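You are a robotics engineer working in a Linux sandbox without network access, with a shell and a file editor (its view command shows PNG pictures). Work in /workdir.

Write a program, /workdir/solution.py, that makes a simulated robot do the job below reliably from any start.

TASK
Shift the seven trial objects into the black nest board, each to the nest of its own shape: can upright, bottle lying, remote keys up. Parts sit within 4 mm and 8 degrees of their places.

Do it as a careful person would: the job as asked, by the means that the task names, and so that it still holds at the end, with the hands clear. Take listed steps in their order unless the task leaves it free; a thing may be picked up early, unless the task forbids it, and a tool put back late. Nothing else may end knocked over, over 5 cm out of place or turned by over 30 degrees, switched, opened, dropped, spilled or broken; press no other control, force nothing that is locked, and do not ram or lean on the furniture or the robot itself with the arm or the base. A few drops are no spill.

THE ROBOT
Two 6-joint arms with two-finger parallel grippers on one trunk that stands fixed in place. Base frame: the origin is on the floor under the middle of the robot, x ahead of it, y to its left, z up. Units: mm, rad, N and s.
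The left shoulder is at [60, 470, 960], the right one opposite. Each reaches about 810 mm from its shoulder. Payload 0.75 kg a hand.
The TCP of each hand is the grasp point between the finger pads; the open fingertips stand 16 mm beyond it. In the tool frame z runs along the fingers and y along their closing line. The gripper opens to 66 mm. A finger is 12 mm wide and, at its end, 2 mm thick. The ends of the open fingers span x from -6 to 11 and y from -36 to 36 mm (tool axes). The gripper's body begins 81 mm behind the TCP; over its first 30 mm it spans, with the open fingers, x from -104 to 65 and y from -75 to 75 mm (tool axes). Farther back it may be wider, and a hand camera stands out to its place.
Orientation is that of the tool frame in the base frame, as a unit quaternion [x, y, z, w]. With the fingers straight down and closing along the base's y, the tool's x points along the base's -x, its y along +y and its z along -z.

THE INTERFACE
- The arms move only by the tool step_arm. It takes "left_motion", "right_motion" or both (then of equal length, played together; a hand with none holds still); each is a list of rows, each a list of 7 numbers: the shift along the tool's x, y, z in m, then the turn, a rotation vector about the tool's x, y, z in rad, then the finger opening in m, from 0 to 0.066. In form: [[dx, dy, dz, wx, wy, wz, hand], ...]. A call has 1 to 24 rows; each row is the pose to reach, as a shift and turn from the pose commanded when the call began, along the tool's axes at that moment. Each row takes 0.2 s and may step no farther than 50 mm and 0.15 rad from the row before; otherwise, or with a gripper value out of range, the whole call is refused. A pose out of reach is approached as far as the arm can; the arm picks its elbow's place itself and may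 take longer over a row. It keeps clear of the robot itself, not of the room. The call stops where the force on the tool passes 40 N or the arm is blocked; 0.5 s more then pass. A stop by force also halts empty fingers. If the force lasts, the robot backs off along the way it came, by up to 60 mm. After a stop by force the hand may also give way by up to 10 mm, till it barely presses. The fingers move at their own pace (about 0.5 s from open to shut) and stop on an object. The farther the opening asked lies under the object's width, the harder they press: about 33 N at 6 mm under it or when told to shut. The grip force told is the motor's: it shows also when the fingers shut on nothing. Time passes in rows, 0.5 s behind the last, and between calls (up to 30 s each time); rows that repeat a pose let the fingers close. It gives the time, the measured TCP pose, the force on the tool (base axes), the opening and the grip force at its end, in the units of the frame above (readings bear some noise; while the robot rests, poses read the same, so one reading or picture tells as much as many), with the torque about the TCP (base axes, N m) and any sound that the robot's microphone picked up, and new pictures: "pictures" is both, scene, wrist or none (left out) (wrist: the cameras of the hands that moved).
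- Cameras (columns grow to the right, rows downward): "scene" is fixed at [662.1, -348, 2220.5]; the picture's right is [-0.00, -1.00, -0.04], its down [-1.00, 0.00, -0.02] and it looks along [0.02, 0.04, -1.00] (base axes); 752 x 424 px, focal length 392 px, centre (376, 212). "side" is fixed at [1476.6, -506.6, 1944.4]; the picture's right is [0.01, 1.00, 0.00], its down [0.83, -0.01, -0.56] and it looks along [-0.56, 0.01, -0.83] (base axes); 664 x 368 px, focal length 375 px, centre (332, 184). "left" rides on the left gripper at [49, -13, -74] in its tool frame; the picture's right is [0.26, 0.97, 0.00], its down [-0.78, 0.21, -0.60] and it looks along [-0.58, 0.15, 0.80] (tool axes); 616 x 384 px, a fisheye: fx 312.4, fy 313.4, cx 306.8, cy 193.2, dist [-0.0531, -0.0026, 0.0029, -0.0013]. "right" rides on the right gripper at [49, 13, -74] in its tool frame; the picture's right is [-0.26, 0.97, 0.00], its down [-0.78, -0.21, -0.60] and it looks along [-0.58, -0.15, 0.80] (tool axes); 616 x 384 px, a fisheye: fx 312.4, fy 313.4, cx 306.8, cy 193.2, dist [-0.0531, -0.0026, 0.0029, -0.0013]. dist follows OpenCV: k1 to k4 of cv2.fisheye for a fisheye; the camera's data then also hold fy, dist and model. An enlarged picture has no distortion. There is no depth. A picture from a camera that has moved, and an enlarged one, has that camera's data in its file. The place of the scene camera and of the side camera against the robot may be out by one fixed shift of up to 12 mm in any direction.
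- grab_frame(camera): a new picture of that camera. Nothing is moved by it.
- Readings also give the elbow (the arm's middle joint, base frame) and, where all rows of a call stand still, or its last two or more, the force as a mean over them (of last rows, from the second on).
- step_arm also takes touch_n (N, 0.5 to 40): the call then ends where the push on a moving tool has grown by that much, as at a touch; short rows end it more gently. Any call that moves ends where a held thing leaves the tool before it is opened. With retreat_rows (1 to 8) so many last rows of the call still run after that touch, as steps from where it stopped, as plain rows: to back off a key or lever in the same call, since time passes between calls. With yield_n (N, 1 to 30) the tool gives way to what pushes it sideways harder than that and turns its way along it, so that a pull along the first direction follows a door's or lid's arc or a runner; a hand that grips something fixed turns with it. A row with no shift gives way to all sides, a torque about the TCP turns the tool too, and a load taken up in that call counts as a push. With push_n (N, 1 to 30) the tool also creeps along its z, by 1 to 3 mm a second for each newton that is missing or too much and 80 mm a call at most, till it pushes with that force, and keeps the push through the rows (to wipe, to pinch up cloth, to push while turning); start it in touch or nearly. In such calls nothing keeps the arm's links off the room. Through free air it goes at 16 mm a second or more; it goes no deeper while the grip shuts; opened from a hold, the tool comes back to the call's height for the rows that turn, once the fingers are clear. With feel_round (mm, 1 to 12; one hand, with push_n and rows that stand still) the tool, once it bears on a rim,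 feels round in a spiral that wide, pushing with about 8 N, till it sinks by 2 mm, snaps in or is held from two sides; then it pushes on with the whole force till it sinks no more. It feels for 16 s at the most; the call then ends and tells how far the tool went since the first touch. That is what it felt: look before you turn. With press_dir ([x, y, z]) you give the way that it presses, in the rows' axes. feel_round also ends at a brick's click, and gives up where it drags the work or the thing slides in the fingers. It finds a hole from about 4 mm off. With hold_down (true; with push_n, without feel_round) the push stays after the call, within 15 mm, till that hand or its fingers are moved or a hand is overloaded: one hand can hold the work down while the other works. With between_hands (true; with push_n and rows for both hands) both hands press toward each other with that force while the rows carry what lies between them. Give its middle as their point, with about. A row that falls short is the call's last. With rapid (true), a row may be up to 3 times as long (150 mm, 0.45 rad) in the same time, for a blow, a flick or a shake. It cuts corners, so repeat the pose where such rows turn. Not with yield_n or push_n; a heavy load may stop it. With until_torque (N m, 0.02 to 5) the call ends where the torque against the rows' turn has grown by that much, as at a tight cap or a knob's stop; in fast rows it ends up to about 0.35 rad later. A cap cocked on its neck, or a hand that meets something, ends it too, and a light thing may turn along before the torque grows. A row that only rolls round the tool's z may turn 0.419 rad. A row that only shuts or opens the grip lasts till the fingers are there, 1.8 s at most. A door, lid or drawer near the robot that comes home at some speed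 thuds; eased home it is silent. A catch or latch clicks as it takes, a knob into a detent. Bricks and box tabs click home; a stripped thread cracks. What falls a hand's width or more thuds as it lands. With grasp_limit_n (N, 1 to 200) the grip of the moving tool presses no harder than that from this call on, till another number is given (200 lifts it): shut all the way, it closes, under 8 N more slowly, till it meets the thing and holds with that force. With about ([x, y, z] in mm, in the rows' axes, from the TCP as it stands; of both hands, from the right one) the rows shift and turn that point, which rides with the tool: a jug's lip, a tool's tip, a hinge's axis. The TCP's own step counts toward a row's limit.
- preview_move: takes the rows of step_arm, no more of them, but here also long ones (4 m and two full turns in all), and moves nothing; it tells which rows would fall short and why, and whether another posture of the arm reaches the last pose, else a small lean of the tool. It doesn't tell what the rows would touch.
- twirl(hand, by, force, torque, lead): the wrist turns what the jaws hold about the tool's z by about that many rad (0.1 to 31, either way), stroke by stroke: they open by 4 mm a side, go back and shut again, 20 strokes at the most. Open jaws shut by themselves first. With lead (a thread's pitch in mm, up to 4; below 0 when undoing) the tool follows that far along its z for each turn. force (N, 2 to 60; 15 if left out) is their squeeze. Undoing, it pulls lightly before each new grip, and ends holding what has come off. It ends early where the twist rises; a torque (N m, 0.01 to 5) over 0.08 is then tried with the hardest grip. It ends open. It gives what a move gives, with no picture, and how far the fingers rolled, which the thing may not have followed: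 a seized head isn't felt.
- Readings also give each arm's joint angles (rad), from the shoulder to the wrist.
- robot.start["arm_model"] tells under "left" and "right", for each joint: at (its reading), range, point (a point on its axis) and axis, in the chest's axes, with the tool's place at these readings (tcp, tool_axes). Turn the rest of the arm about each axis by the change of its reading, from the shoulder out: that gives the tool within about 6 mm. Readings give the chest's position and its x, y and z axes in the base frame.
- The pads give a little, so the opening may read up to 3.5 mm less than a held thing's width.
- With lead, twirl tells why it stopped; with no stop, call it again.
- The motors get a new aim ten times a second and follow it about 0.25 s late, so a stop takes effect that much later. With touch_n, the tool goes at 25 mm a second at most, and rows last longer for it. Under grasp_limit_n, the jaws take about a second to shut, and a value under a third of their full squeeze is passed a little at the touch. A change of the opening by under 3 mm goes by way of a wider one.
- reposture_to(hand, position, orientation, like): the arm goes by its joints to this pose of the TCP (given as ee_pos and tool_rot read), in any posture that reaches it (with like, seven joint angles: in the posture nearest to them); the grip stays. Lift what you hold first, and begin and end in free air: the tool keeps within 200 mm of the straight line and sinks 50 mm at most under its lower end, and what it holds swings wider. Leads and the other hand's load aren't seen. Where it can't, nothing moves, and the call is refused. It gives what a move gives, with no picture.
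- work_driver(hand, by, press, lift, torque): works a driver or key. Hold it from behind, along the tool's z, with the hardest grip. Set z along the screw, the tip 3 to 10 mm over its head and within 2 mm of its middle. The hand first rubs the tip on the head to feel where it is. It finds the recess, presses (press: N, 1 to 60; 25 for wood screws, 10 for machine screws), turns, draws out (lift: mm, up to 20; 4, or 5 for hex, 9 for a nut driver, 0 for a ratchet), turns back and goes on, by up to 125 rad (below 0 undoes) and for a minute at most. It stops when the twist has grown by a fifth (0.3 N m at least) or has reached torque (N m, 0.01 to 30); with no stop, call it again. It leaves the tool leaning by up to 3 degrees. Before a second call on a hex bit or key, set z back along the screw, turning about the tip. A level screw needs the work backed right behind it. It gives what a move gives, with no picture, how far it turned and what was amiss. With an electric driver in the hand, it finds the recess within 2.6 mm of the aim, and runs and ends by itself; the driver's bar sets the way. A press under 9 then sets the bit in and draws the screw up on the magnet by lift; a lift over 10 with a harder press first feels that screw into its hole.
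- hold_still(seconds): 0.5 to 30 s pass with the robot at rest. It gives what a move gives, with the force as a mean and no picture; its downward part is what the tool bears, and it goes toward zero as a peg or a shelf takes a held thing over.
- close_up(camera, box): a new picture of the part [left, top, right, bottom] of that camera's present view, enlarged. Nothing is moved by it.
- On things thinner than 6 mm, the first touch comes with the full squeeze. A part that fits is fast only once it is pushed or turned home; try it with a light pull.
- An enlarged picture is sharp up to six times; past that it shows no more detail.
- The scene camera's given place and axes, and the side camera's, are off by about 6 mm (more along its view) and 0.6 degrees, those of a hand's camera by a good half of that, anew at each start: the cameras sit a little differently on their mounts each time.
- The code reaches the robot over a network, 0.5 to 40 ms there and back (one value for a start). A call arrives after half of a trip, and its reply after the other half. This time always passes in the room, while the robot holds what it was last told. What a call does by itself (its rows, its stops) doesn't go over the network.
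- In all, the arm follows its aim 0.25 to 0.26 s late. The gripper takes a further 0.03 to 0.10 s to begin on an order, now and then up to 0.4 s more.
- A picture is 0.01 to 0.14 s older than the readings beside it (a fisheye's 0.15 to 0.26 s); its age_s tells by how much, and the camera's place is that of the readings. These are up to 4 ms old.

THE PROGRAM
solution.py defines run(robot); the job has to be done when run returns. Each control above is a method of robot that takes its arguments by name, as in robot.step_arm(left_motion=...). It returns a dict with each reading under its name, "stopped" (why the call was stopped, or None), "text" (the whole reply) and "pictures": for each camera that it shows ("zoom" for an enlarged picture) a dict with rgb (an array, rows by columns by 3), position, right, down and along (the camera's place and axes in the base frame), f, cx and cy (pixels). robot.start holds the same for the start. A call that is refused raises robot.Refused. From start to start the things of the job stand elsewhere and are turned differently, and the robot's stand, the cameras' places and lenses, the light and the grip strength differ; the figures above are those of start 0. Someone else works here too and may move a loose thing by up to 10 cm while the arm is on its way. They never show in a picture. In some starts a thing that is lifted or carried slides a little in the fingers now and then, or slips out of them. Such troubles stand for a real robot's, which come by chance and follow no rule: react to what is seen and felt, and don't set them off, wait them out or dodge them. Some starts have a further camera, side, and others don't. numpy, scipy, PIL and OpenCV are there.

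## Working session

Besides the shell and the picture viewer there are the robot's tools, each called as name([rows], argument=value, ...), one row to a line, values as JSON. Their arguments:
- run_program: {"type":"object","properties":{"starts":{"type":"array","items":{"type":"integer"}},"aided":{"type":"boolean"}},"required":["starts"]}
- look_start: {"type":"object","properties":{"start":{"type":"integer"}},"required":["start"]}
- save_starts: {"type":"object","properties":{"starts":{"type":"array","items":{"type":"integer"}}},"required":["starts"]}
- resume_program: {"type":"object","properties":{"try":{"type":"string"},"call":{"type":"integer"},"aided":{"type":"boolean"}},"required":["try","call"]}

Start 0 reads:
time: 0.0
left_ee_pos: [387.0, 157.7, 962.5]
left_tool_rot: [0.001, 1.0, 0.004, -0.005]
left_ft_force: [0.4, -0.5, 0.8]
left_wrist_torque: [0.05, -0.03, 0.0]
left_width: 66.1
left_grasp_force: 0.1
left_joint angles: [0.763, 0.356, 0.0, 1.41, 0.002, 1.389, 0.761]
left_elbow: [175.2, 359.3, 1219.7]
right_ee_pos: [332.2, -122.8, 1038.0]
right_tool_rot: [-0.001, 1.0, -0.005, -0.004]
right_ft_force: [-0.1, -0.6, -0.8]
right_wrist_torque: [0.07, -0.08, -0.01]
right_width: 66.0
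right_grasp_force: 0.0
right_joint angles: [0.906, 0.295, 0.0, 1.25, 0.0, 1.611, 0.904]
right_elbow: [150.1, -356.8, 1230.9]
chest position: [-0.0, 0.1, 959.9]
chest axes: [[1.0, -0.0002, 0.0], [0.0002, 1.0, 0.0], [0.0, 0.0, 1.0]]
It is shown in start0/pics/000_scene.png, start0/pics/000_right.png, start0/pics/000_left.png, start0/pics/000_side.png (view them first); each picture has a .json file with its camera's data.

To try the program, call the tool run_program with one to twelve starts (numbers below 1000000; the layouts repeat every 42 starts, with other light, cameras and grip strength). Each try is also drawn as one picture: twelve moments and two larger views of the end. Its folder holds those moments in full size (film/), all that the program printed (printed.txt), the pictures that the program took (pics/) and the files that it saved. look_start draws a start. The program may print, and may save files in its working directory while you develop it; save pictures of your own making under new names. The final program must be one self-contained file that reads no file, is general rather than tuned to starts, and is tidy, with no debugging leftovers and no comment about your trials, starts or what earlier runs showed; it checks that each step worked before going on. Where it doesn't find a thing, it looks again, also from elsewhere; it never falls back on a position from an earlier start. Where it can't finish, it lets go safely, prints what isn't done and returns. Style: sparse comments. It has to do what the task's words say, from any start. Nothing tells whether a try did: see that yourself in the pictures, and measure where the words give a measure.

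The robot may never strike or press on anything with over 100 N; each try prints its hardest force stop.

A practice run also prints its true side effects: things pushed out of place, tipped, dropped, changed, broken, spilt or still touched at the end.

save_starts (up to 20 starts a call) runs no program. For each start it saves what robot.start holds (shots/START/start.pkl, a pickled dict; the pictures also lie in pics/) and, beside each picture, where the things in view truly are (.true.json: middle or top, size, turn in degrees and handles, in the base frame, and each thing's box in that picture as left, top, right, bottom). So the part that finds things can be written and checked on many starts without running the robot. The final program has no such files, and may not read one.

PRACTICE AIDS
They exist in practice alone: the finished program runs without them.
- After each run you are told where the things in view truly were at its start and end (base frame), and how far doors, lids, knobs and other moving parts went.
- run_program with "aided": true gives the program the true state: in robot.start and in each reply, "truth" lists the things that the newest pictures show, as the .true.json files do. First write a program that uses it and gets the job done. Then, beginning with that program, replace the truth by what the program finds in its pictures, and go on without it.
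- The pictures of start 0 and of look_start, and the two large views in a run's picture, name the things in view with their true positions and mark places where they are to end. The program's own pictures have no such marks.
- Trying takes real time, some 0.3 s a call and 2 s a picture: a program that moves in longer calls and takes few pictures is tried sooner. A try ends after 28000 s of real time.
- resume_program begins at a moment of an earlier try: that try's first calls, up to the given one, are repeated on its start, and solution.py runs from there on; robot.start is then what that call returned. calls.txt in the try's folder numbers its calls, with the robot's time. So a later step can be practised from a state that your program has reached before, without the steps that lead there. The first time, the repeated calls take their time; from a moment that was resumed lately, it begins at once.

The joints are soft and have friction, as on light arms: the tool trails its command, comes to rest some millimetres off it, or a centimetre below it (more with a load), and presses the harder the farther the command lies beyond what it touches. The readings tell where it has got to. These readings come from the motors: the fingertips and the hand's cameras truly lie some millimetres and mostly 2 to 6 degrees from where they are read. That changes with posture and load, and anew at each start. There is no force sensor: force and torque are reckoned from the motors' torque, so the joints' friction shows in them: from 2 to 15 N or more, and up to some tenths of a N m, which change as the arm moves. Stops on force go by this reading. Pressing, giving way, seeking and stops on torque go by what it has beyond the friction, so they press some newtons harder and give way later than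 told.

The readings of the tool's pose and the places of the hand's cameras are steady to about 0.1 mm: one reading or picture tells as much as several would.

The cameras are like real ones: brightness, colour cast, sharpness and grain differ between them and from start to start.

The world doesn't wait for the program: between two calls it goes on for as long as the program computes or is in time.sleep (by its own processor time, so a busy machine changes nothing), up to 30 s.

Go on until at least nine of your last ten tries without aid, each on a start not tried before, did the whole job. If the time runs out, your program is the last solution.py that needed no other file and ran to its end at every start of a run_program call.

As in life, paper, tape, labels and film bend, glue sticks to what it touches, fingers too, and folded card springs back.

```bash
cd /workdir; ls -laR . | head -50; cat start0/pics/*.json; nproc; free -g; python3 -c "import cv2, scipy, numpy; print(cv2.__version__, scipy.__version__, numpy.__version__)"; pip list 2>/dev/null
```

```text
.:
total 16
drwxr-xr-x  4 agent agent 4096 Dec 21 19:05 .
drwxr-xr-x 22 root  root  4096 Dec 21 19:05 ..
drwxr-xr-x  2 agent agent 4096 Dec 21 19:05 pics
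drwxr-xr-x  3 agent agent 4096 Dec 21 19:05 start0

./pics:
total 8
drwxr-xr-x 2 agent agent 4096 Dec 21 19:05 .
drwxr-xr-x 4 agent agent 4096 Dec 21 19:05 ..

./start0:
total 12
drwxr-xr-x 3 agent agent 4096 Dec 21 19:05 .
drwxr-xr-x 4 agent agent 4096 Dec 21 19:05 ..
drwxr-xr-x 2 agent agent 4096 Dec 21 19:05 pics

./start0/pics:
total 1436
drwxr-xr-x 2 agent agent   4096 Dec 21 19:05 .
drwxr-xr-x 3 agent agent   4096 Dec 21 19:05 ..
-rw-r--r-- 1 agent agent    273 Jan  1  1970 000_left.json
-rw-r--r-- 1 agent agent 295346 Jan  1  1970 000_left.png
-rw-r--r-- 1 agent agent    274 Jan  1  1970 000_right.json
-rw-r--r-- 1 agent agent 322770 Jan  1  1970 000_right.png
-rw-r--r-- 1 agent agent    201 Jan  1  1970 000_scene.json
-rw-r--r-- 1 agent agent 446964 Jan  1  1970 000_scene.png
-rw-r--r-- 1 agent agent    197 Jan  1  1970 000_side.json
-rw-r--r-- 1 agent agent 370695 Jan  1  1970 000_side.png
{"position": [338.7, 144.4, 1037.7], "right": [-0.2545, 0.967, 0.0111], "down": [0.7814, 0.1988, 0.5916], "along": [0.5699, 0.1592, -0.8062], "f": 312.4, "cx": 306.8, "cy": 193.2, "fy": 313.4, "dist": [-0.0531, -0.0026, 0.0029, -0.0013], "model": "fisheye", "age_s": 0.234}{"position": [285.3, -109.2, 1112.5], "right": [0.2555, 0.9667, -0.0116], "down": [0.7801, -0.199, 0.5931], "along": [0.571, -0.1606, -0.8051], "f": 312.4, "cx": 306.8, "cy": 193.2, "fy": 313.4, "dist": [-0.0531, -0.0026, 0.0029, -0.0013], "model": "fisheye", "age_s": 0.16}{"position": [662.1, -348.0, 2220.5], "right": [-0.0002, -0.9993, -0.0363], "down": [-0.9998, 0.0009, -0.0183], "along": [0.0183, 0.0362, -0.9992], "f": 391.5, "cx": 376.0, "cy": 212.0, "age_s": 0.079}{"position": [1476.6, -506.6, 1944.4], "right": [0.0147, 0.9999, 0.0], "down": [0.8288, -0.0121, -0.5594], "along": [-0.5593, 0.0082, -0.8289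], "f": 374.7, "cx": 332.0, "cy": 184.0, "age_s": 0.105}2
               total        used        free      shared  buff/cache   available
Mem:               3           0           3           0           0           3
Swap:              0           0           0
4.12.0 1.16.1 2.3.5
```

View /workdir/start0/pics/000_scene.png

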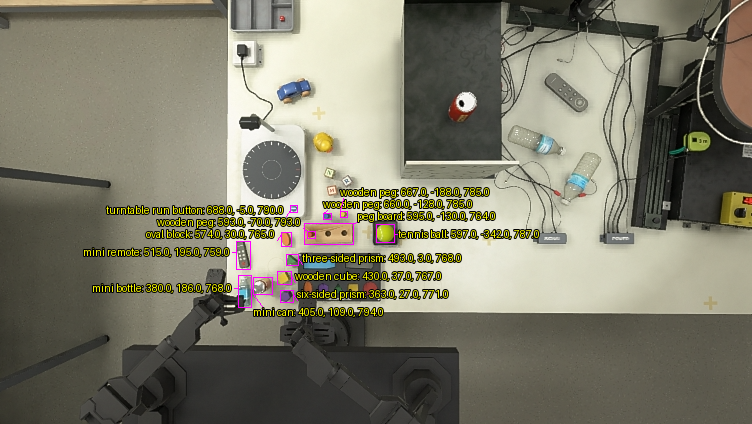

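View /workdir/start0/pics/000_right.png

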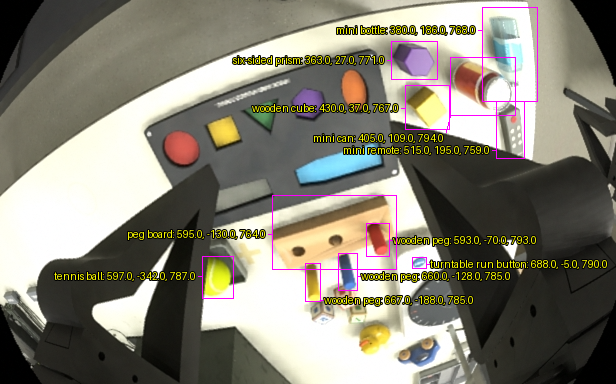

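View /workdir/start0/pics/000_left.png

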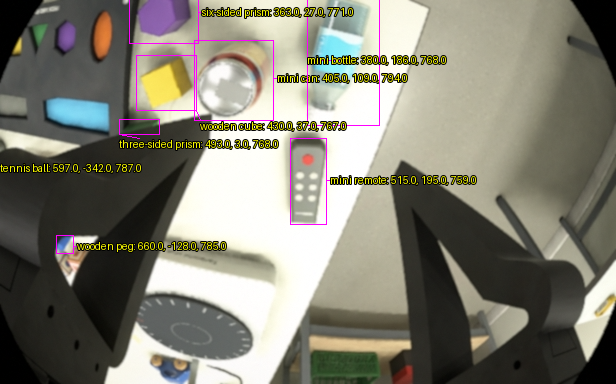

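View /workdir/start0/pics/000_side.png

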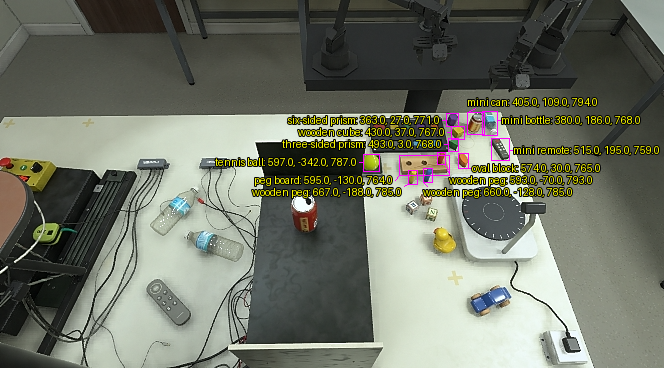

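save_starts(starts=[0,1,2,3,4,5,6,7,8,9,10,11,12,13,14,15,16,17,18,19])

```text
shots/0: start.pkl, pics/000_scene.true.json, pics/000_right.true.json, pics/000_left.true.json, pics/000_side.true.json
shots/1: start.pkl, pics/000_scene.true.json, pics/000_right.true.json, pics/000_left.true.json, pics/000_side.true.json
shots/2: start.pkl, pics/000_scene.true.json, pics/000_right.true.json, pics/000_left.true.json, pics/000_side.true.json
shots/3: start.pkl, pics/000_scene.true.json, pics/000_right.true.json, pics/000_left.true.json, pics/000_side.true.json
shots/4: start.pkl, pics/000_scene.true.json, pics/000_right.true.json, pics/000_left.true.json, pics/000_side.true.json
shots/5: start.pkl, pics/000_scene.true.json, pics/000_right.true.json, pics/000_left.true.json, pics/000_side.true.json
shots/6: start.pkl, pics/000_scene.true.json, pics/000_right.true.json, pics/000_left.true.json, pics/000_side.true.json
shots/7: start.pkl, pics/000_scene.true.json, pics/000_right.true.json, pics/000_left.true.json, pics/000_side.true.json
shots/8: start.pkl, pics/000_scene.true.json, pics/000_right.true.json, pics/000_left.true.json, pics/000_side.true.json
shots/9: start.pkl, pics/000_scene.true.json, pics/000_right.true.json, pics/000_left.true.json, pics/000_side.true.json
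shots/10: start.pkl, pics/000_scene.true.json, pics/000_right.true.json, pics/000_left.true.json, pics/000_side.true.json
shots/11: start.pkl, pics/000_scene.true.json, pics/000_right.true.json, pics/000_left.true.json, pics/000_side.true.json
shots/12: start.pkl, pics/000_scene.true.json, pics/000_right.true.json, pics/000_left.true.json, pics/000_side.true.json
shots/13: start.pkl, pics/000_scene.true.json, pics/000_right.true.json, pics/000_left.true.json, pics/000_side.true.json
shots/14: start.pkl, pics/000_scene.true.json, pics/000_right.true.json, pics/000_left.true.json, pics/000_side.true.json
shots/15: start.pkl, pics/000_scene.true.json, pics/000_right.true.json, pics/000_left.true.json, pics/000_side.true.json
shots/16: start.pkl, pics/000_scene.true.json, pics/000_right.true.json, pics/000_left.true.json, pics/000_side.true.json
shots/17: start.pkl, pics/000_scene.true.json, pics/000_right.true.json, pics/000_left.true.json, pics/000_side.true.json
shots/18: start.pkl, pics/000_scene.true.json, pics/000_right.true.json, pics/000_left.true.json, pics/000_side.true.json
shots/19: start.pkl, pics/000_scene.true.json, pics/000_right.true.json, pics/000_left.true.json, pics/000_side.true.json
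```

look_start(start=1)

```text
time: 0.0
left_ee_pos: [420.0, 256.8, 1014.3]
left_tool_rot: [0.0, 1.0, 0.003, -0.006]
left_ft_force: [0.8, 0.3, -0.6]
left_wrist_torque: [-0.01, -0.06, 0.03]
left_width: 66.1
left_grasp_force: 0.1
left_joint angles: [0.536, 0.216, 0.0, 1.442, 0.0, 1.499, 0.534]
left_elbow: [164.7, 405.9, 1239.6]
right_ee_pos: [288.0, -33.1, 1041.3]
right_tool_rot: [-0.002, 1.0, -0.005, -0.004]
right_ft_force: [0.6, 0.4, 0.6]
right_wrist_torque: [-0.01, 0.0, -0.02]
right_width: 66.1
right_grasp_force: 0.1
right_joint angles: [1.089, 0.515, 0.0, 0.89, 0.002, 1.749, 1.086]
right_elbow: [151.5, -292.0, 1190.2]
chest position: [-0.1, 0.2, 960.1]
chest axes: [[1.0, 0.0, 0.0], [0.0, 1.0, 0.0], [0.0, 0.0, 1.0]]
pictures: runs/002_start1/pics/000_scene.png, runs/002_start1/pics/000_right.png, runs/002_start1/pics/000_left.png, runs/002_start1/pics/000_side.png
```

save_starts(starts=[20,21,22,23,24,25,26,27,28,29,30,31,32,33,34,35,36,37,38,39])

```text
shots/20: start.pkl, pics/000_scene.true.json, pics/000_right.true.json, pics/000_left.true.json, pics/000_side.true.json
shots/21: start.pkl, pics/000_scene.true.json, pics/000_right.true.json, pics/000_left.true.json, pics/000_side.true.json
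shots/22: start.pkl, pics/000_scene.true.json, pics/000_right.true.json, pics/000_left.true.json, pics/000_side.true.json
shots/23: start.pkl, pics/000_scene.true.json, pics/000_right.true.json, pics/000_left.true.json, pics/000_side.true.json
shots/24: start.pkl, pics/000_scene.true.json, pics/000_right.true.json, pics/000_left.true.json, pics/000_side.true.json
shots/25: start.pkl, pics/000_scene.true.json, pics/000_right.true.json, pics/000_left.true.json, pics/000_side.true.json
shots/26: start.pkl, pics/000_scene.true.json, pics/000_right.true.json, pics/000_left.true.json, pics/000_side.true.json
shots/27: start.pkl, pics/000_scene.true.json, pics/000_right.true.json, pics/000_left.true.json, pics/000_side.true.json
shots/28: start.pkl, pics/000_scene.true.json, pics/000_right.true.json, pics/000_left.true.json, pics/000_side.true.json
shots/29: start.pkl, pics/000_scene.true.json, pics/000_right.true.json, pics/000_left.true.json, pics/000_side.true.json
shots/30: start.pkl, pics/000_scene.true.json, pics/000_right.true.json, pics/000_left.true.json, pics/000_side.true.json
shots/31: start.pkl, pics/000_scene.true.json, pics/000_right.true.json, pics/000_left.true.json, pics/000_side.true.json
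shots/32: start.pkl, pics/000_scene.true.json, pics/000_right.true.json, pics/000_left.true.json, pics/000_side.true.json
shots/33: start.pkl, pics/000_scene.true.json, pics/000_right.true.json, pics/000_left.true.json, pics/000_side.true.json
shots/34: start.pkl, pics/000_scene.true.json, pics/000_right.true.json, pics/000_left.true.json, pics/000_side.true.json
shots/35: start.pkl, pics/000_scene.true.json, pics/000_right.true.json, pics/000_left.true.json, pics/000_side.true.json
shots/36: start.pkl, pics/000_scene.true.json, pics/000_right.true.json, pics/000_left.true.json, pics/000_side.true.json
shots/37: start.pkl, pics/000_scene.true.json, pics/000_right.true.json, pics/000_left.true.json, pics/000_side.true.json
shots/38: start.pkl, pics/000_scene.true.json, pics/000_right.true.json, pics/000_left.true.json, pics/000_side.true.json
shots/39: start.pkl, pics/000_scene.true.json, pics/000_right.true.json, pics/000_left.true.json, pics/000_side.true.json
```

```bash
cd /workdir; ls shots/0 shots/0/pics; cat shots/0/pics/000_scene.true.json; echo; python3 -c "
import pickle
s=pickle.load(open('shots/0/start.pkl','rb'))
for k,v in s.items():
    if k=='pictures':
        for c,p in v.items(): print(c,{a:(b if a!='rgb' else b.shape) for a,b in p.items()})
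    else: print(k,repr(v))
"
```

```text
shots/0:
pics
start.pkl

shots/0/pics:
000_left.json
000_left.png
000_left.true.json
000_right.json
000_right.png
000_right.true.json
000_scene.json
000_scene.png
000_scene.true.json
000_side.json
000_side.png
000_side.true.json
{"time_s": 0.0, "things": [{"name": "mini can", "centre": [405.0, 109.0, 794.0], "size": [50.0, 50.0, 88.0], "yaw": 170.0, "tilt": 0, "foot_top_z": [750.0, 838.0], "box": [253, 277, 272, 294]}, {"name": "mini bottle", "centre": [380.0, 186.0, 768.0], "size": [36.0, 36.0, 115.0], "yaw": -177.0, "tilt": 90, "foot_top_z": [750.0, 786.0], "box": [238, 275, 251, 307]}, {"name": "mini remote", "centre": [515.0, 195.0, 759.0], "size": [100.0, 36.0, 19.0], "yaw": -169.0, "tilt": 0, "foot_top_z": [750.0, 769.0], "box": [236, 241, 250, 269]}, {"name": "wooden cube", "centre": [430.0, 37.0, 767.0], "size": [34.0, 34.0, 34.0], "yaw": -152.0, "tilt": 0, "foot_top_z": [750.0, 784.0], "box": [277, 271, 291, 284]}, {"name": "three-sided prism", "centre": [493.0, 3.0, 768.0], "size": [41.0, 35.0, 36.0], "yaw": 168.0, "tilt": 0, "foot_top_z": [750.0, 786.0], "box": [286, 254, 298, 265]}, {"name": "six-sided prism", "centre": [363.0, 27.0, 771.0], "size": [35.0, 40.0, 42.0], "yaw": -10.0, "tilt": 0, "foot_top_z": [750.0, 792.0], "box": [280, 290, 293, 302]}, {"name": "oval block", "centre": [574.0, 30.0, 765.0], "size": [28.0, 54.0, 30.0], "yaw": -76.0, "tilt": 0, "foot_top_z": [750.0, 780.0], "box": [281, 232, 291, 246]}, {"name": "wooden peg", "centre": [593.0, -70.0, 793.0], "size": [20.0, 20.0, 70.0], "yaw": -90.0, "tilt": 0, "foot_top_z": [758.0, 828.0], "box": [307, 231, 315, 238]}, {"name": "turntable run button", "centre": [688.0, -5.0, 790.0], "handles": [[688.0, -5.0, 793.0]], "moves": "slides", "axis": [0.0, 0.0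, -1.0], "now": -0.0, "shut_open": [0.0, 2.0], "box": [290, 205, 297, 212]}, {"name": "peg board", "centre": [595.0, -130.0, 764.0], "size": [180.0, 70.0, 28.0], "yaw": -88.0, "tilt": 0, "foot_top_z": [750.0, 778.0], "box": [304, 223, 353, 244]}, {"name": "wooden peg", "centre": [660.0, -128.0, 785.0], "size": [20.0, 20.0, 70.0], "yaw": -90.0, "tilt": 0, "foot_top_z": [750.0, 820.0], "box": [323, 213, 331, 219]}, {"name": "wooden peg", "centre": [667.0, -188.0, 785.0], "size": [20.0, 20.0, 70.0], "yaw": -90.0, "tilt": 0, "foot_top_z": [750.0, 820.0], "box": [340, 211, 347, 217]}, {"name": "tennis ball", "centre": [597.0, -342.0, 787.0], "size": [66.0, 66.0, 66.0], "yaw": -89.0, "tilt": 0, "foot_top_z": [754.0, 820.0], "box": [376, 224, 394, 242]}]}
stopped None
text 'time: 0.0\nleft_ee_pos: [387.0, 157.7, 962.5]\nleft_tool_rot: [0.001, 1.0, 0.004, -0.005]\nleft_ft_force: [0.4, -0.5, 0.8]\nleft_wrist_torque: [0.05, -0.03, 0.0]\nleft_width: 66.1\nleft_grasp_force: 0.1\nleft_joint angles: [0.763, 0.356, 0.0, 1.41, 0.002, 1.389, 0.761]\nleft_elbow: [175.2, 359.3, 1219.7]\nright_ee_pos: [332.2, -122.8, 1038.0]\nright_tool_rot: [-0.001, 1.0, -0.005, -0.004]\nright_ft_force: [-0.1, -0.6, -0.8]\nright_wrist_torque: [0.07, -0.08, -0.01]\nright_width: 66.0\nright_grasp_force: 0.0\nright_joint angles: [0.906, 0.295, 0.0, 1.25, 0.0, 1.611, 0.904]\nright_elbow: [150.1, -356.8, 1230.9]\nchest position: [-0.0, 0.1, 959.9]\nchest axes: [[1.0, -0.0002, 0.0], [0.0002, 1.0, 0.0], [0.0, 0.0, 1.0]]'
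time 0.0
left_ee_pos [387.0, 157.7, 962.5]
left_tool_rot [0.001, 1.0, 0.004, -0.005]
left_ft_force [0.4, -0.5, 0.8]
left_wrist_torque [0.05, -0.03, 0.0]
left_width 66.1
left_grasp_force 0.1
left_joint angles [0.763, 0.356, 0.0, 1.41, 0.002, 1.389, 0.761]
left_elbow [175.2, 359.3, 1219.7]
right_ee_pos [332.2, -122.8, 1038.0]
right_tool_rot [-0.001, 1.0, -0.005, -0.004]
right_ft_force [-0.1, -0.6, -0.8]
right_wrist_torque [0.07, -0.08, -0.01]
right_width 66.0
right_grasp_force 0.0
right_joint angles [0.906, 0.295, 0.0, 1.25, 0.0, 1.611, 0.904]
right_elbow [150.1, -356.8, 1230.9]
chest position [-0.0, 0.1, 959.9]
chest axes [[1.0, -0.0002, 0.0], [0.0002, 1.0, 0.0], [0.0, 0.0, 1.0]]
scene {'position': array([ 662.1, -348. , 2220.5]), 'right': array([-2.000e-04, -9.993e-01, -3.630e-02]), 'down': array([-9.998e-01,  9.000e-04, -1.830e-02]), 'along': array([ 0.0183,  0.0362, -0.9992]), 'f': 391.5, 'cx': 376.0, 'cy': 212.0, 'age_s': 0.079, 'rgb': (424, 752, 3)}
right {'position': array([ 285.3, -109.2, 1112.5]), 'right': array([ 0.2555,  0.9667, -0.0116]), 'down': array([ 0.7801, -0.199 ,  0.5931]), 'along': array([ 0.571 , -0.1606, -0.8051]), 'f': 312.4, 'cx': 306.8, 'cy': 193.2, 'fy': 313.4, 'dist': array([-0.0531, -0.0026,  0.0029, -0.0013]), 'model': 'fisheye', 'age_s': 0.16, 'rgb': (384, 616, 3)}
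left {'position': array([ 338.7,  144.4, 1037.7]), 'right': array([-0.2545,  0.967 ,  0.0111]), 'down': array([0.7814, 0.1988, 0.5916]), 'along': array([ 0.5699,  0.1592, -0.8062]), 'f': 312.4, 'cx': 306.8, 'cy': 193.2, 'fy': 313.4, 'dist': array([-0.0531, -0.0026,  0.0029, -0.0013]), 'model': 'fisheye', 'age_s': 0.234, 'rgb': (384, 616, 3)}
side {'position': array([1476.6, -506.6, 1944.4]), 'right': array([0.0147, 0.9999, 0.    ]), 'down': array([ 0.8288, -0.0121, -0.5594]), 'along': array([-0.5593,  0.0082, -0.8289]), 'f': 374.7, 'cx': 332.0, 'cy': 184.0, 'age_s': 0.105, 'rgb': (368, 664, 3)}
arm_model {'left': {'at': [0.76201, 0.35587, 0.0, 1.41023, 0.0014, 1.38911, 0.76009], 'range': [[-3.05433, 3.05433], [-1.81514, 1.22173], [0.0, 0.0], [0.03491, 3.10669], [-3.05433, 3.05433], [-1.8326, 2.19911], [-3.05433, 3.05433]], 'point': [[60.0, 470.0, -48.1], [60.0, 470.0, 0.0], [60.0, 470.0, 0.0], [176.0, 359.3, 260.5], [317.9, 223.9, 221.7], [388.9, 156.1, 202.3], [387.8, 157.0, 97.5]], 'axis': [[0.0, 0.0, -1.0], [0.6904, 0.7234, 0.0], [0.0, 0.0, 0.0], [0.6904, 0.7234, 0.0], [-0.7097, 0.6773, 0.194], [0.6902, 0.7236, -0.0014], [0.0108, -0.0083, 0.9999]], 'slides': [False, False, False, False, False, False, False], 'tcp': [386.8, 157.8, 2.5], 'tool_axes': [[-1.0, 0.0008, 0.01], [0.0009, 1.0, 0.0083], [-0.01, 0.0083, -0.9999]]}, 'right': {'at': [0.90617, 0.29514, 0.0, 1.24966, 0.00035, 1.61111, 0.90426], 'range': [[-3.05433, 3.05433], [-1.81514, 1.22173], [0.0, 0.0], [0.03491, 3.10669], [-3.05433, 3.05433], [-1.8326, 2.19911], [-3.05433, 3.05433]], 'point': [[60.0, -470.0, -48.0], [60.0, -470.0, 0.0], [60.0, -470.0, 0.0], [149.0, -356.5, 269.7], [272.3, -199.1, 274.9], [333.9, -120.4, 277.5], [333.0, -121.6, 172.7]], 'axis': [[0.0, 0.0, 1.0], [-0.7871, 0.6168, 0.0], [0.0, 0.0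, 0.0], [-0.7871, 0.6168, 0.0], [0.6166, 0.7869, 0.0259], [-0.7871, 0.6168, 0.0003], [-0.0091, -0.0111, -0.9999]], 'slides': [False, False, False, False, False, False, False], 'tcp': [332.2, -122.6, 77.8], 'tool_axes': [[-1.0, -0.0011, 0.0083], [-0.0012, 0.9999, -0.0111], [-0.0083, -0.0111, -0.9999]]}}
```

View /workdir/runs/002_start1/pics/000_scene.png

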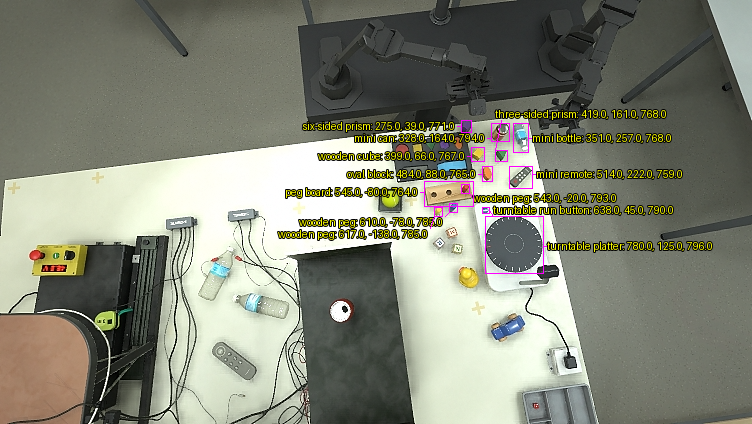

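save_starts(starts=[40,41,42,43,44,45,84,85,126,127])

```text
shots/40: start.pkl, pics/000_scene.true.json, pics/000_right.true.json, pics/000_left.true.json, pics/000_side.true.json
shots/41: start.pkl, pics/000_scene.true.json, pics/000_right.true.json, pics/000_left.true.json, pics/000_side.true.json
shots/42: start.pkl, pics/000_scene.true.json, pics/000_right.true.json, pics/000_left.true.json, pics/000_side.true.json
shots/43: start.pkl, pics/000_scene.true.json, pics/000_right.true.json, pics/000_left.true.json, pics/000_side.true.json
shots/44: start.pkl, pics/000_scene.true.json, pics/000_right.true.json, pics/000_left.true.json, pics/000_side.true.json
shots/45: start.pkl, pics/000_scene.true.json, pics/000_right.true.json, pics/000_left.true.json, pics/000_side.true.json
shots/84: start.pkl, pics/000_scene.true.json, pics/000_right.true.json, pics/000_left.true.json, pics/000_side.true.json
shots/85: start.pkl, pics/000_scene.true.json, pics/000_right.true.json, pics/000_left.true.json, pics/000_side.true.json
shots/126: start.pkl, pics/000_scene.true.json, pics/000_right.true.json, pics/000_left.true.json, pics/000_side.true.json
shots/127: start.pkl, pics/000_scene.true.json, pics/000_right.true.json, pics/000_left.true.json, pics/000_side.true.json
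```

```bash
cd /workdir; cat > survey.py <<'E'
import pickle, json, glob, numpy as np, os
names=['mini can','mini bottle','mini remote','wooden cube','three-sided prism','six-sided prism','oval block','peg board']
for i in sorted(int(x) for x in os.listdir('shots')):
    s=pickle.load(open(f'shots/{i}/start.pkl','rb'))
    T={}
    for f in glob.glob(f'shots/{i}/pics/*.true.json'):
        for t in json.load(open(f))['things']: T[t['name']]=t
    p=s['pictures']
    print(i, 'sc',p['scene']['position'].astype(int).tolist(),int(p['scene']['f']), p['scene']['rgb'].shape[:2],'side' if 'side' in p else '', ' | '.join((f"{n[:9]} {int(T[n]['centre'][0])},{int(T[n]['centre'][1])},{int(T[n]['yaw'])}" if n in T else n+' --') for n in names), T['mini can']['foot_top_z'] if 'mini can' in T else '')
E
python3 survey.py
```

```text
0 sc [662, -348, 2220] 391 (424, 752) side mini can 405,109,170 | mini bott 380,186,-177 | mini remo 515,195,-169 | wooden cu 430,37,-152 | three-sid 493,3,168 | six-sided 363,27,-10 | oval bloc 574,30,-76 | peg board 595,-130,-88 [750.0, 838.0]
1 sc [889, -393, 2204] 371 (424, 752) side mini can 328,164,79 | mini bott 351,257,-176 | mini remo 514,222,-54 | wooden cu 399,66,45 | three-sid 419,161,-95 | six-sided 275,39,78 | oval bloc 484,88,95 | peg board 545,-80,-88 [750.0, 838.0]
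2 sc [601, -150, 2188] 396 (424, 752) side mini can 324,62,-54 | mini bott 375,142,178 | mini remo 501,139,-172 | wooden cu 408,-20,88 | three-sid 452,40,-121 | six-sided 341,-20,-109 | oval bloc 541,-18,146 | peg board 545,-180,-88 [750.0, 838.0]
3 sc [987, -462, 2188] 428 (424, 752) side mini can 422,59,134 | mini bott 388,144,-170 | mini remo 558,155,-170 | wooden cu 473,-41,43 | three-sid 541,-39,176 | six-sided 403,-19,-54 | oval bloc 515,47,-157 | peg board 595,-180,-88 [750.0, 838.0]
4 sc [801, -468, 2240] 531 (424, 752) side mini can 331,3,-3 | mini bott 414,100,-170 | mini remo 552,54,-94 | wooden cu 509,-58,-163 | three-sid 410,-19,-87 | six-sided 417,-84,-102 | oval bloc 615,91,-34 | peg board 595,-230,-88 [750.0, 838.0]
5 sc [598, -34, 2146] 424 (424, 752) side mini can 359,68,-59 | mini bott 403,142,-179 | mini remo 557,76,115 | wooden cu 529,-24,-39 | three-sid 460,50,-51 | six-sided 393,-41,119 | oval bloc 600,-33,29 | peg board 595,-180,-88 [750.0, 838.0]
6 sc [682, 29, 2124] 509 (424, 752) side mini can 266,62,-59 | mini bott 295,152,171 | mini remo 422,141,176 | wooden cu 363,40,134 | three-sid 400,-32,42 | six-sided 270,-17,-95 | oval bloc 504,75,100 | peg board 495,-180,-88 [750.0, 838.0]
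7 sc [1646, -387, 1828] 514 (424, 752) side mini can 409,100,23 | mini bott 401,206,-163 | mini remo 530,195,-174 | wooden cu 545,63,177 | three-sid 492,101,-87 | six-sided 412,5,96 | oval bloc 586,126,-71 | peg board 595,-130,-88 [750.0, 838.0]
8 sc [870, -411, 2230] 521 (424, 752) side mini can 483,14,-97 | mini bott 409,101,170 | mini remo 547,100,-179 | wooden cu 563,-52,40 | three-sid 340,-56,150 | six-sided 418,-22,8 | oval bloc 482,-74,-94 | peg board 595,-230,-88 [750.0, 838.0]
9 sc [830, -106, 2173] 533 (424, 752) side mini can 486,-136,-170 | mini bott 465,-38,-177 | mini remo 555,35,-172 | wooden cu 393,-108,-133 | three-sid 547,102,72 | six-sided 324,-135,80 | oval bloc 559,-119,-150 | peg board 595,-280,-88 [750.0, 838.0]
10 sc [837, 8, 2124] 495 (424, 752) side mini can 269,48,-38 | mini bott 304,189,-162 | mini remo 464,182,175 | wooden cu 408,31,-70 | three-sid 343,113,-98 | six-sided 447,120,-65 | oval bloc 479,28,128 | peg board 495,-130,-88 [750.0, 838.0]
11 sc [881, -245, 2192] 516 (424, 752) side mini can 233,96,21 | mini bott 288,208,-173 | mini remo 453,185,-153 | wooden cu 415,16,57 | three-sid 442,91,-142 | six-sided 359,102,-27 | oval bloc 488,13,-136 | peg board 495,-130,-88 [750.0, 838.0]
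12 sc [284, -616, 2207] 497 (424, 752) side mini can 304,22,-50 | mini bott 366,100,178 | mini remo 506,98,176 | wooden cu 395,-68,-55 | three-sid 434,35,84 | six-sided 328,-55,155 | oval bloc 546,10,-41 | peg board 545,-230,-88 [750.0, 838.0]
13 sc [1131, -396, 2125] 429 (424, 752) side mini can 361,167,101 | mini bott 333,258,172 | mini remo 502,237,-154 | wooden cu 408,92,-50 | three-sid 512,63,-22 | six-sided 295,64,-60 | oval bloc 543,152,-34 | peg board 545,-80,-88 [750.0, 838.0]
14 sc [1040, -329, 2165] 496 (424, 752) side mini can 388,-28,-48 | mini bott 396,60,-170 | mini remo 540,32,38 | wooden cu 563,-148,55 | three-sid 463,-51,12 | six-sided 353,-100,-87 | oval bloc 457,-130,-51 | peg board 595,-280,-88 [750.0, 838.0]
15 sc [915, -259, 2213] 517 (424, 752) side mini can 383,31,-91 | mini bott 401,211,-172 | mini remo 563,194,-169 | wooden cu 540,87,83 | three-sid 465,75,-128 | six-sided 389,103,-168 | oval bloc 322,14,-2 | peg board 595,-130,-88 [750.0, 838.0]
16 sc [691, -415, 2239] 483 (424, 752) side mini can 364,13,96 | mini bott 417,94,166 | mini remo 555,95,-177 | wooden cu 470,-90,170 | three-sid 453,9,-107 | six-sided 409,-77,146 | oval bloc 563,-39,125 | peg board 595,-230,-88 [750.0, 838.0]
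17 sc [975, -292, 2164] 521 (424, 752) side mini can 259,118,38 | mini bott 329,213,178 | mini remo 447,104,-159 | wooden cu 432,5,89 | three-sid 344,147,-60 | six-sided 288,38,91 | oval bloc 354,8,-67 | peg board 495,-130,-88 [750.0, 838.0]
18 sc [507, -1022, 2138] 466 (424, 752) side mini can 351,20,-25 | mini bott 401,110,179 | mini remo 542,49,-171 | wooden cu 498,-81,-152 | three-sid 448,18,-78 | six-sided 420,-72,147 | oval bloc 567,-33,-179 | peg board 595,-230,-88 [750.0, 838.0]
19 sc [462, -612, 2239] 497 (424, 752) side mini can 367,20,27 | mini bott 356,105,170 | mini remo 505,57,-12 | wooden cu 450,-50,179 | three-sid 282,-39,-28 | six-sided 364,-87,117 | oval bloc 517,-52,-157 | peg board 545,-230,-88 [750.0, 838.0]
20 sc [787, -218, 2221] 468 (424, 752) side mini can 454,106,-91 | mini bott 385,200,171 | mini remo 551,139,0 | wooden cu 441,45,-8 | three-sid 529,42,-134 | six-sided 320,29,104 | oval bloc 354,119,-44 | peg board 595,-130,-88 [750.0, 838.0]
21 sc [821, -91, 2156] 488 (424, 752) side mini can 405,13,-90 | mini bott 299,197,-164 | mini remo 459,189,-64 | wooden cu 283,13,90 | three-sid 338,99,-107 | six-sided 256,101,-117 | oval bloc 484,17,87 | peg board 495,-130,-88 [750.0, 838.0]
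22 sc [788, -224, 2213] 449 (424, 752) side mini can 377,46,-26 | mini bott 385,165,178 | mini remo 532,151,123 | wooden cu 436,-41,57 | three-sid 515,49,-157 | six-sided 367,-45,92 | oval bloc 563,-30,160 | peg board 595,-180,-88 [750.0, 838.0]
23 sc [675, -344, 2224] 501 (424, 752) side mini can 275,33,-155 | mini bott 293,158,-176 | mini remo 430,144,-150 | wooden cu 308,-34,0 | three-sid 417,60,-121 | six-sided 236,-43,62 | oval bloc 417,-13,-17 | peg board 495,-180,-88 [750.0, 838.0]
24 sc [796, -500, 2236] 401 (424, 752) side mini can 311,3,-46 | mini bott 352,95,173 | mini remo 465,106,-67 | wooden cu 485,-62,-36 | three-sid 401,-92,146 | six-sided 299,-70,-174 | oval bloc 551,78,-81 | peg board 545,-230,-88 [750.0, 838.0]
25 sc [818, -454, 2214] 525 (424, 752) side mini can 413,-76,118 | mini bott 353,89,179 | mini remo 509,96,-173 | wooden cu 489,-90,-102 | three-sid 375,2,-52 | six-sided 447,25,-21 | oval bloc 539,-7,-58 | peg board 545,-230,-88 [750.0, 838.0]
26 sc [861, -104, 2169] 498 (424, 752) side mini can 243,101,-163 | mini bott 291,200,167 | mini remo 440,177,163 | wooden cu 336,106,-149 | three-sid 259,22,-113 | six-sided 348,39,-82 | oval bloc 438,35,-14 | peg board 495,-130,-88 [750.0, 838.0]
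27 sc [789, -491, 2208] 545 (424, 752) side mini can 385,-88,-177 | mini bott 369,61,179 | mini remo 514,30,179 | wooden cu 481,-86,159 | three-sid 339,-13,-61 | six-sided 300,-83,67 | oval bloc 556,-66,152 | peg board 545,-230,-88 [750.0, 838.0]
28 sc [985, -224, 2166] 503 (424, 752) side mini can 384,16,-118 | mini bott 403,152,169 | mini remo 551,120,87 | wooden cu 517,-12,68 | three-sid 456,43,-84 | six-sided 454,-39,177 | oval bloc 495,152,-11 | peg board -- [750.0, 838.0]
29 sc [686, -369, 2234] 370 (424, 752) side mini can 357,-81,-41 | mini bott 396,115,180 | mini remo 558,85,38 | wooden cu 482,-92,-63 | three-sid 464,24,-105 | six-sided 564,-91,19 | oval bloc 582,-13,-88 | peg board 595,-230,-88 [750.0, 838.0]
30 sc [1063, -643, 2182] 348 (424, 752) side mini can 329,-56,124 | mini bott 409,36,-164 | mini remo 558,11,56 | wooden cu 483,-99,66 | three-sid 406,-75,-58 | six-sided 415,-144,-165 | oval bloc 564,-116,86 | peg board 595,-280,-88 [750.0, 838.0]
31 sc [663, 51, 2141] 530 (424, 752) side mini can 261,90,-178 | mini bott 275,196,-175 | mini remo 441,110,177 | wooden cu 360,50,-64 | three-sid 332,121,99 | six-sided 250,4,-22 | oval bloc 494,20,14 | peg board 495,-130,-88 [750.0, 838.0]
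32 sc [672, -368, 2252] 349 (424, 752) side mini can 333,-4,161 | mini bott 411,164,-169 | mini remo 538,157,-3 | wooden cu 476,6,159 | three-sid 437,83,-111 | six-sided 547,-39,67 | oval bloc 601,76,16 | peg board 595,-180,-88 [750.0, 838.0]
33 sc [930, -426, 2189] 549 (424, 752) side mini can 312,61,-57 | mini bott 376,141,176 | mini remo 509,111,-54 | wooden cu 408,-8,-41 | three-sid 405,73,149 | six-sided 304,-44,28 | oval bloc 485,20,99 | peg board 545,-180,-88 [750.0, 838.0]
34 sc [1054, -381, 2186] 416 (424, 752) side mini can 408,140,-51 | mini bott 432,244,-178 | mini remo 575,226,-161 | wooden cu 467,68,77 | three-sid 534,75,49 | six-sided 396,57,-40 | oval bloc 624,95,-122 | peg board 645,-80,-88 [750.0, 838.0]
35 sc [547, -453, 2218] 431 (424, 752) side mini can 365,8,-172 | mini bott 356,122,-175 | mini remo 496,139,179 | wooden cu 296,63,-3 | three-sid 459,8,-55 | six-sided 289,-25,-50 | oval bloc 542,22,62 | peg board 545,-180,-88 [750.0, 838.0]
36 sc [565, -637, 2259] 523 (424, 752) side mini can 415,-76,-126 | mini bott 420,85,-173 | mini remo 545,100,-136 | wooden cu 455,10,-44 | three-sid 492,-81,5 | six-sided 344,15,-93 | oval bloc 309,-99,37 | peg board 595,-230,-88 [750.0, 838.0]
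37 sc [388, -332, 2221] 365 (424, 752) side mini can 272,109,5 | mini bott 308,202,-168 | mini remo 442,144,54 | wooden cu 367,14,-61 | three-sid 337,116,87 | six-sided 292,10,35 | oval bloc 490,14,-30 | peg board 495,-130,-88 [750.0, 838.0]
38 sc [244, -232, 2175] 463 (424, 752) side mini can 410,99,-41 | mini bott 436,236,-178 | mini remo 598,253,-161 | wooden cu 520,88,-65 | three-sid 540,174,-147 | six-sided 612,164,-178 | oval bloc 588,79,-134 | peg board 645,-80,-88 [750.0, 838.0]
39 sc [886, -423, 2203] 533 (424, 752) side mini can 359,-25,166 | mini bott 347,137,166 | mini remo 513,59,-52 | wooden cu 415,66,-39 | three-sid 504,-40,30 | six-sided 322,50,-170 | oval bloc 547,159,116 | peg board 545,-180,-88 [750.0, 838.0]
40 sc [704, -454, 2233] 495 (424, 752) side mini can 380,-44,70 | mini bott 333,39,-173 | mini remo 509,7,5 | wooden cu 486,62,-2 | three-sid 294,-112,87 | six-sided 397,-122,40 | oval bloc 530,-96,-68 | peg board 545,-280,-88 [750.0, 838.0]
41 sc [1036, -361, 2174] 525 (424, 752) side mini can 314,71,-67 | mini bott 333,160,-177 | mini remo 483,187,-7 | wooden cu 411,67,148 | three-sid 500,125,-81 | six-sided 325,-32,-94 | oval bloc 493,55,4 | peg board 545,-180,-88 [750.0, 838.0]
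42 sc [1104, -426, 2151] 434 (424, 752) side mini can 405,109,170 | mini bott 380,186,-177 | mini remo 515,195,-169 | wooden cu 430,37,-152 | three-sid 493,3,168 | six-sided 363,27,-10 | oval bloc 574,30,-76 | peg board 595,-130,-88 [750.0, 838.0]
43 sc [1030, -87, 2134] 502 (424, 752) side mini can 328,164,79 | mini bott 351,257,-176 | mini remo 514,222,-54 | wooden cu 399,66,45 | three-sid 419,161,-95 | six-sided 275,39,78 | oval bloc 484,88,95 | peg board 545,-80,-88 [750.0, 838.0]
44 sc [950, -398, 2185] 536 (424, 752) side mini can 324,62,-54 | mini bott 375,142,178 | mini remo 501,139,-172 | wooden cu 408,-20,88 | three-sid 452,40,-121 | six-sided 341,-20,-109 | oval bloc 541,-18,146 | peg board 545,-180,-88 [750.0, 838.0]
45 sc [889, -358, 2201] 507 (424, 752) side mini can 422,59,134 | mini bott 388,144,-170 | mini remo 558,155,-170 | wooden cu 473,-41,43 | three-sid 541,-38,176 | six-sided 403,-19,-54 | oval bloc 515,47,-157 | peg board 595,-180,-88 [750.0, 838.0]
84 sc [528, -170, 2186] 325 (424, 752) side mini can 405,109,170 | mini bott 379,186,-177 | mini remo 515,196,-169 | wooden cu 430,37,-152 | three-sid 493,3,168 | six-sided 363,27,-10 | oval bloc 574,30,-76 | peg board 595,-130,-88 [750.0, 838.0]
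85 sc [902, -84, 2170] 508 (424, 752) side mini can 328,164,79 | mini bott 351,257,-176 | mini remo 514,221,-54 | wooden cu 399,66,45 | three-sid 419,160,-95 | six-sided 275,39,78 | oval bloc 484,88,94 | peg board 545,-80,-88 [750.0, 838.0]
126 sc [802, -18, 2147] 495 (424, 752) side mini can 405,109,170 | mini bott 379,186,-177 | mini remo 515,196,-169 | wooden cu 430,37,-152 | three-sid 493,3,168 | six-sided 363,27,-10 | oval bloc 574,30,-76 | peg board -- [750.0, 838.0]
127 sc [476, -118, 2199] 345 (424, 752) side mini can 328,164,79 | mini bott 351,257,-176 | mini remo 514,222,-54 | wooden cu 399,66,45 | three-sid 419,161,-95 | six-sided 275,39,78 | oval bloc 484,88,95 | peg board 545,-80,-88 [750.0, 838.0]
```

```bash
cd /workdir; mkdir -p v; cat > mont.py <<'E'
import pickle, numpy as np, cv2, sys
def mont(ims, cols, size=None):
    if size: ims=[cv2.resize(i,size,interpolation=cv2.INTER_AREA) for i in ims]
    h=max(i.shape[0] for i in ims); w=max(i.shape[1] for i in ims)
    rows=(len(ims)+cols-1)//cols
    M=np.zeros((rows*h,cols*w,3),np.uint8)
    for k,i in enumerate(ims): M[k//cols*h:k//cols*h+i.shape[0],k%cols*w:k%cols*w+i.shape[1]]=i
    return M
def save(n,im): cv2.imwrite(n,im[:,:,::-1])
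def load(i): return pickle.load(open(f'/workdir/shots/{i}/start.pkl','rb'))
E
python3 -c "
from mont import *
save('v/a.png',mont([load(i)['pictures']['left']['rgb'] for i in range(0,9)],3))
save('v/b.png',mont([load(i)['pictures']['right']['rgb'] for i in range(0,9)],3))
save('v/c.png',mont([load(i)['pictures']['scene']['rgb'] for i in [0,2,3,4,6,7,12,18]],2))
"
```

```text
(no output)
```

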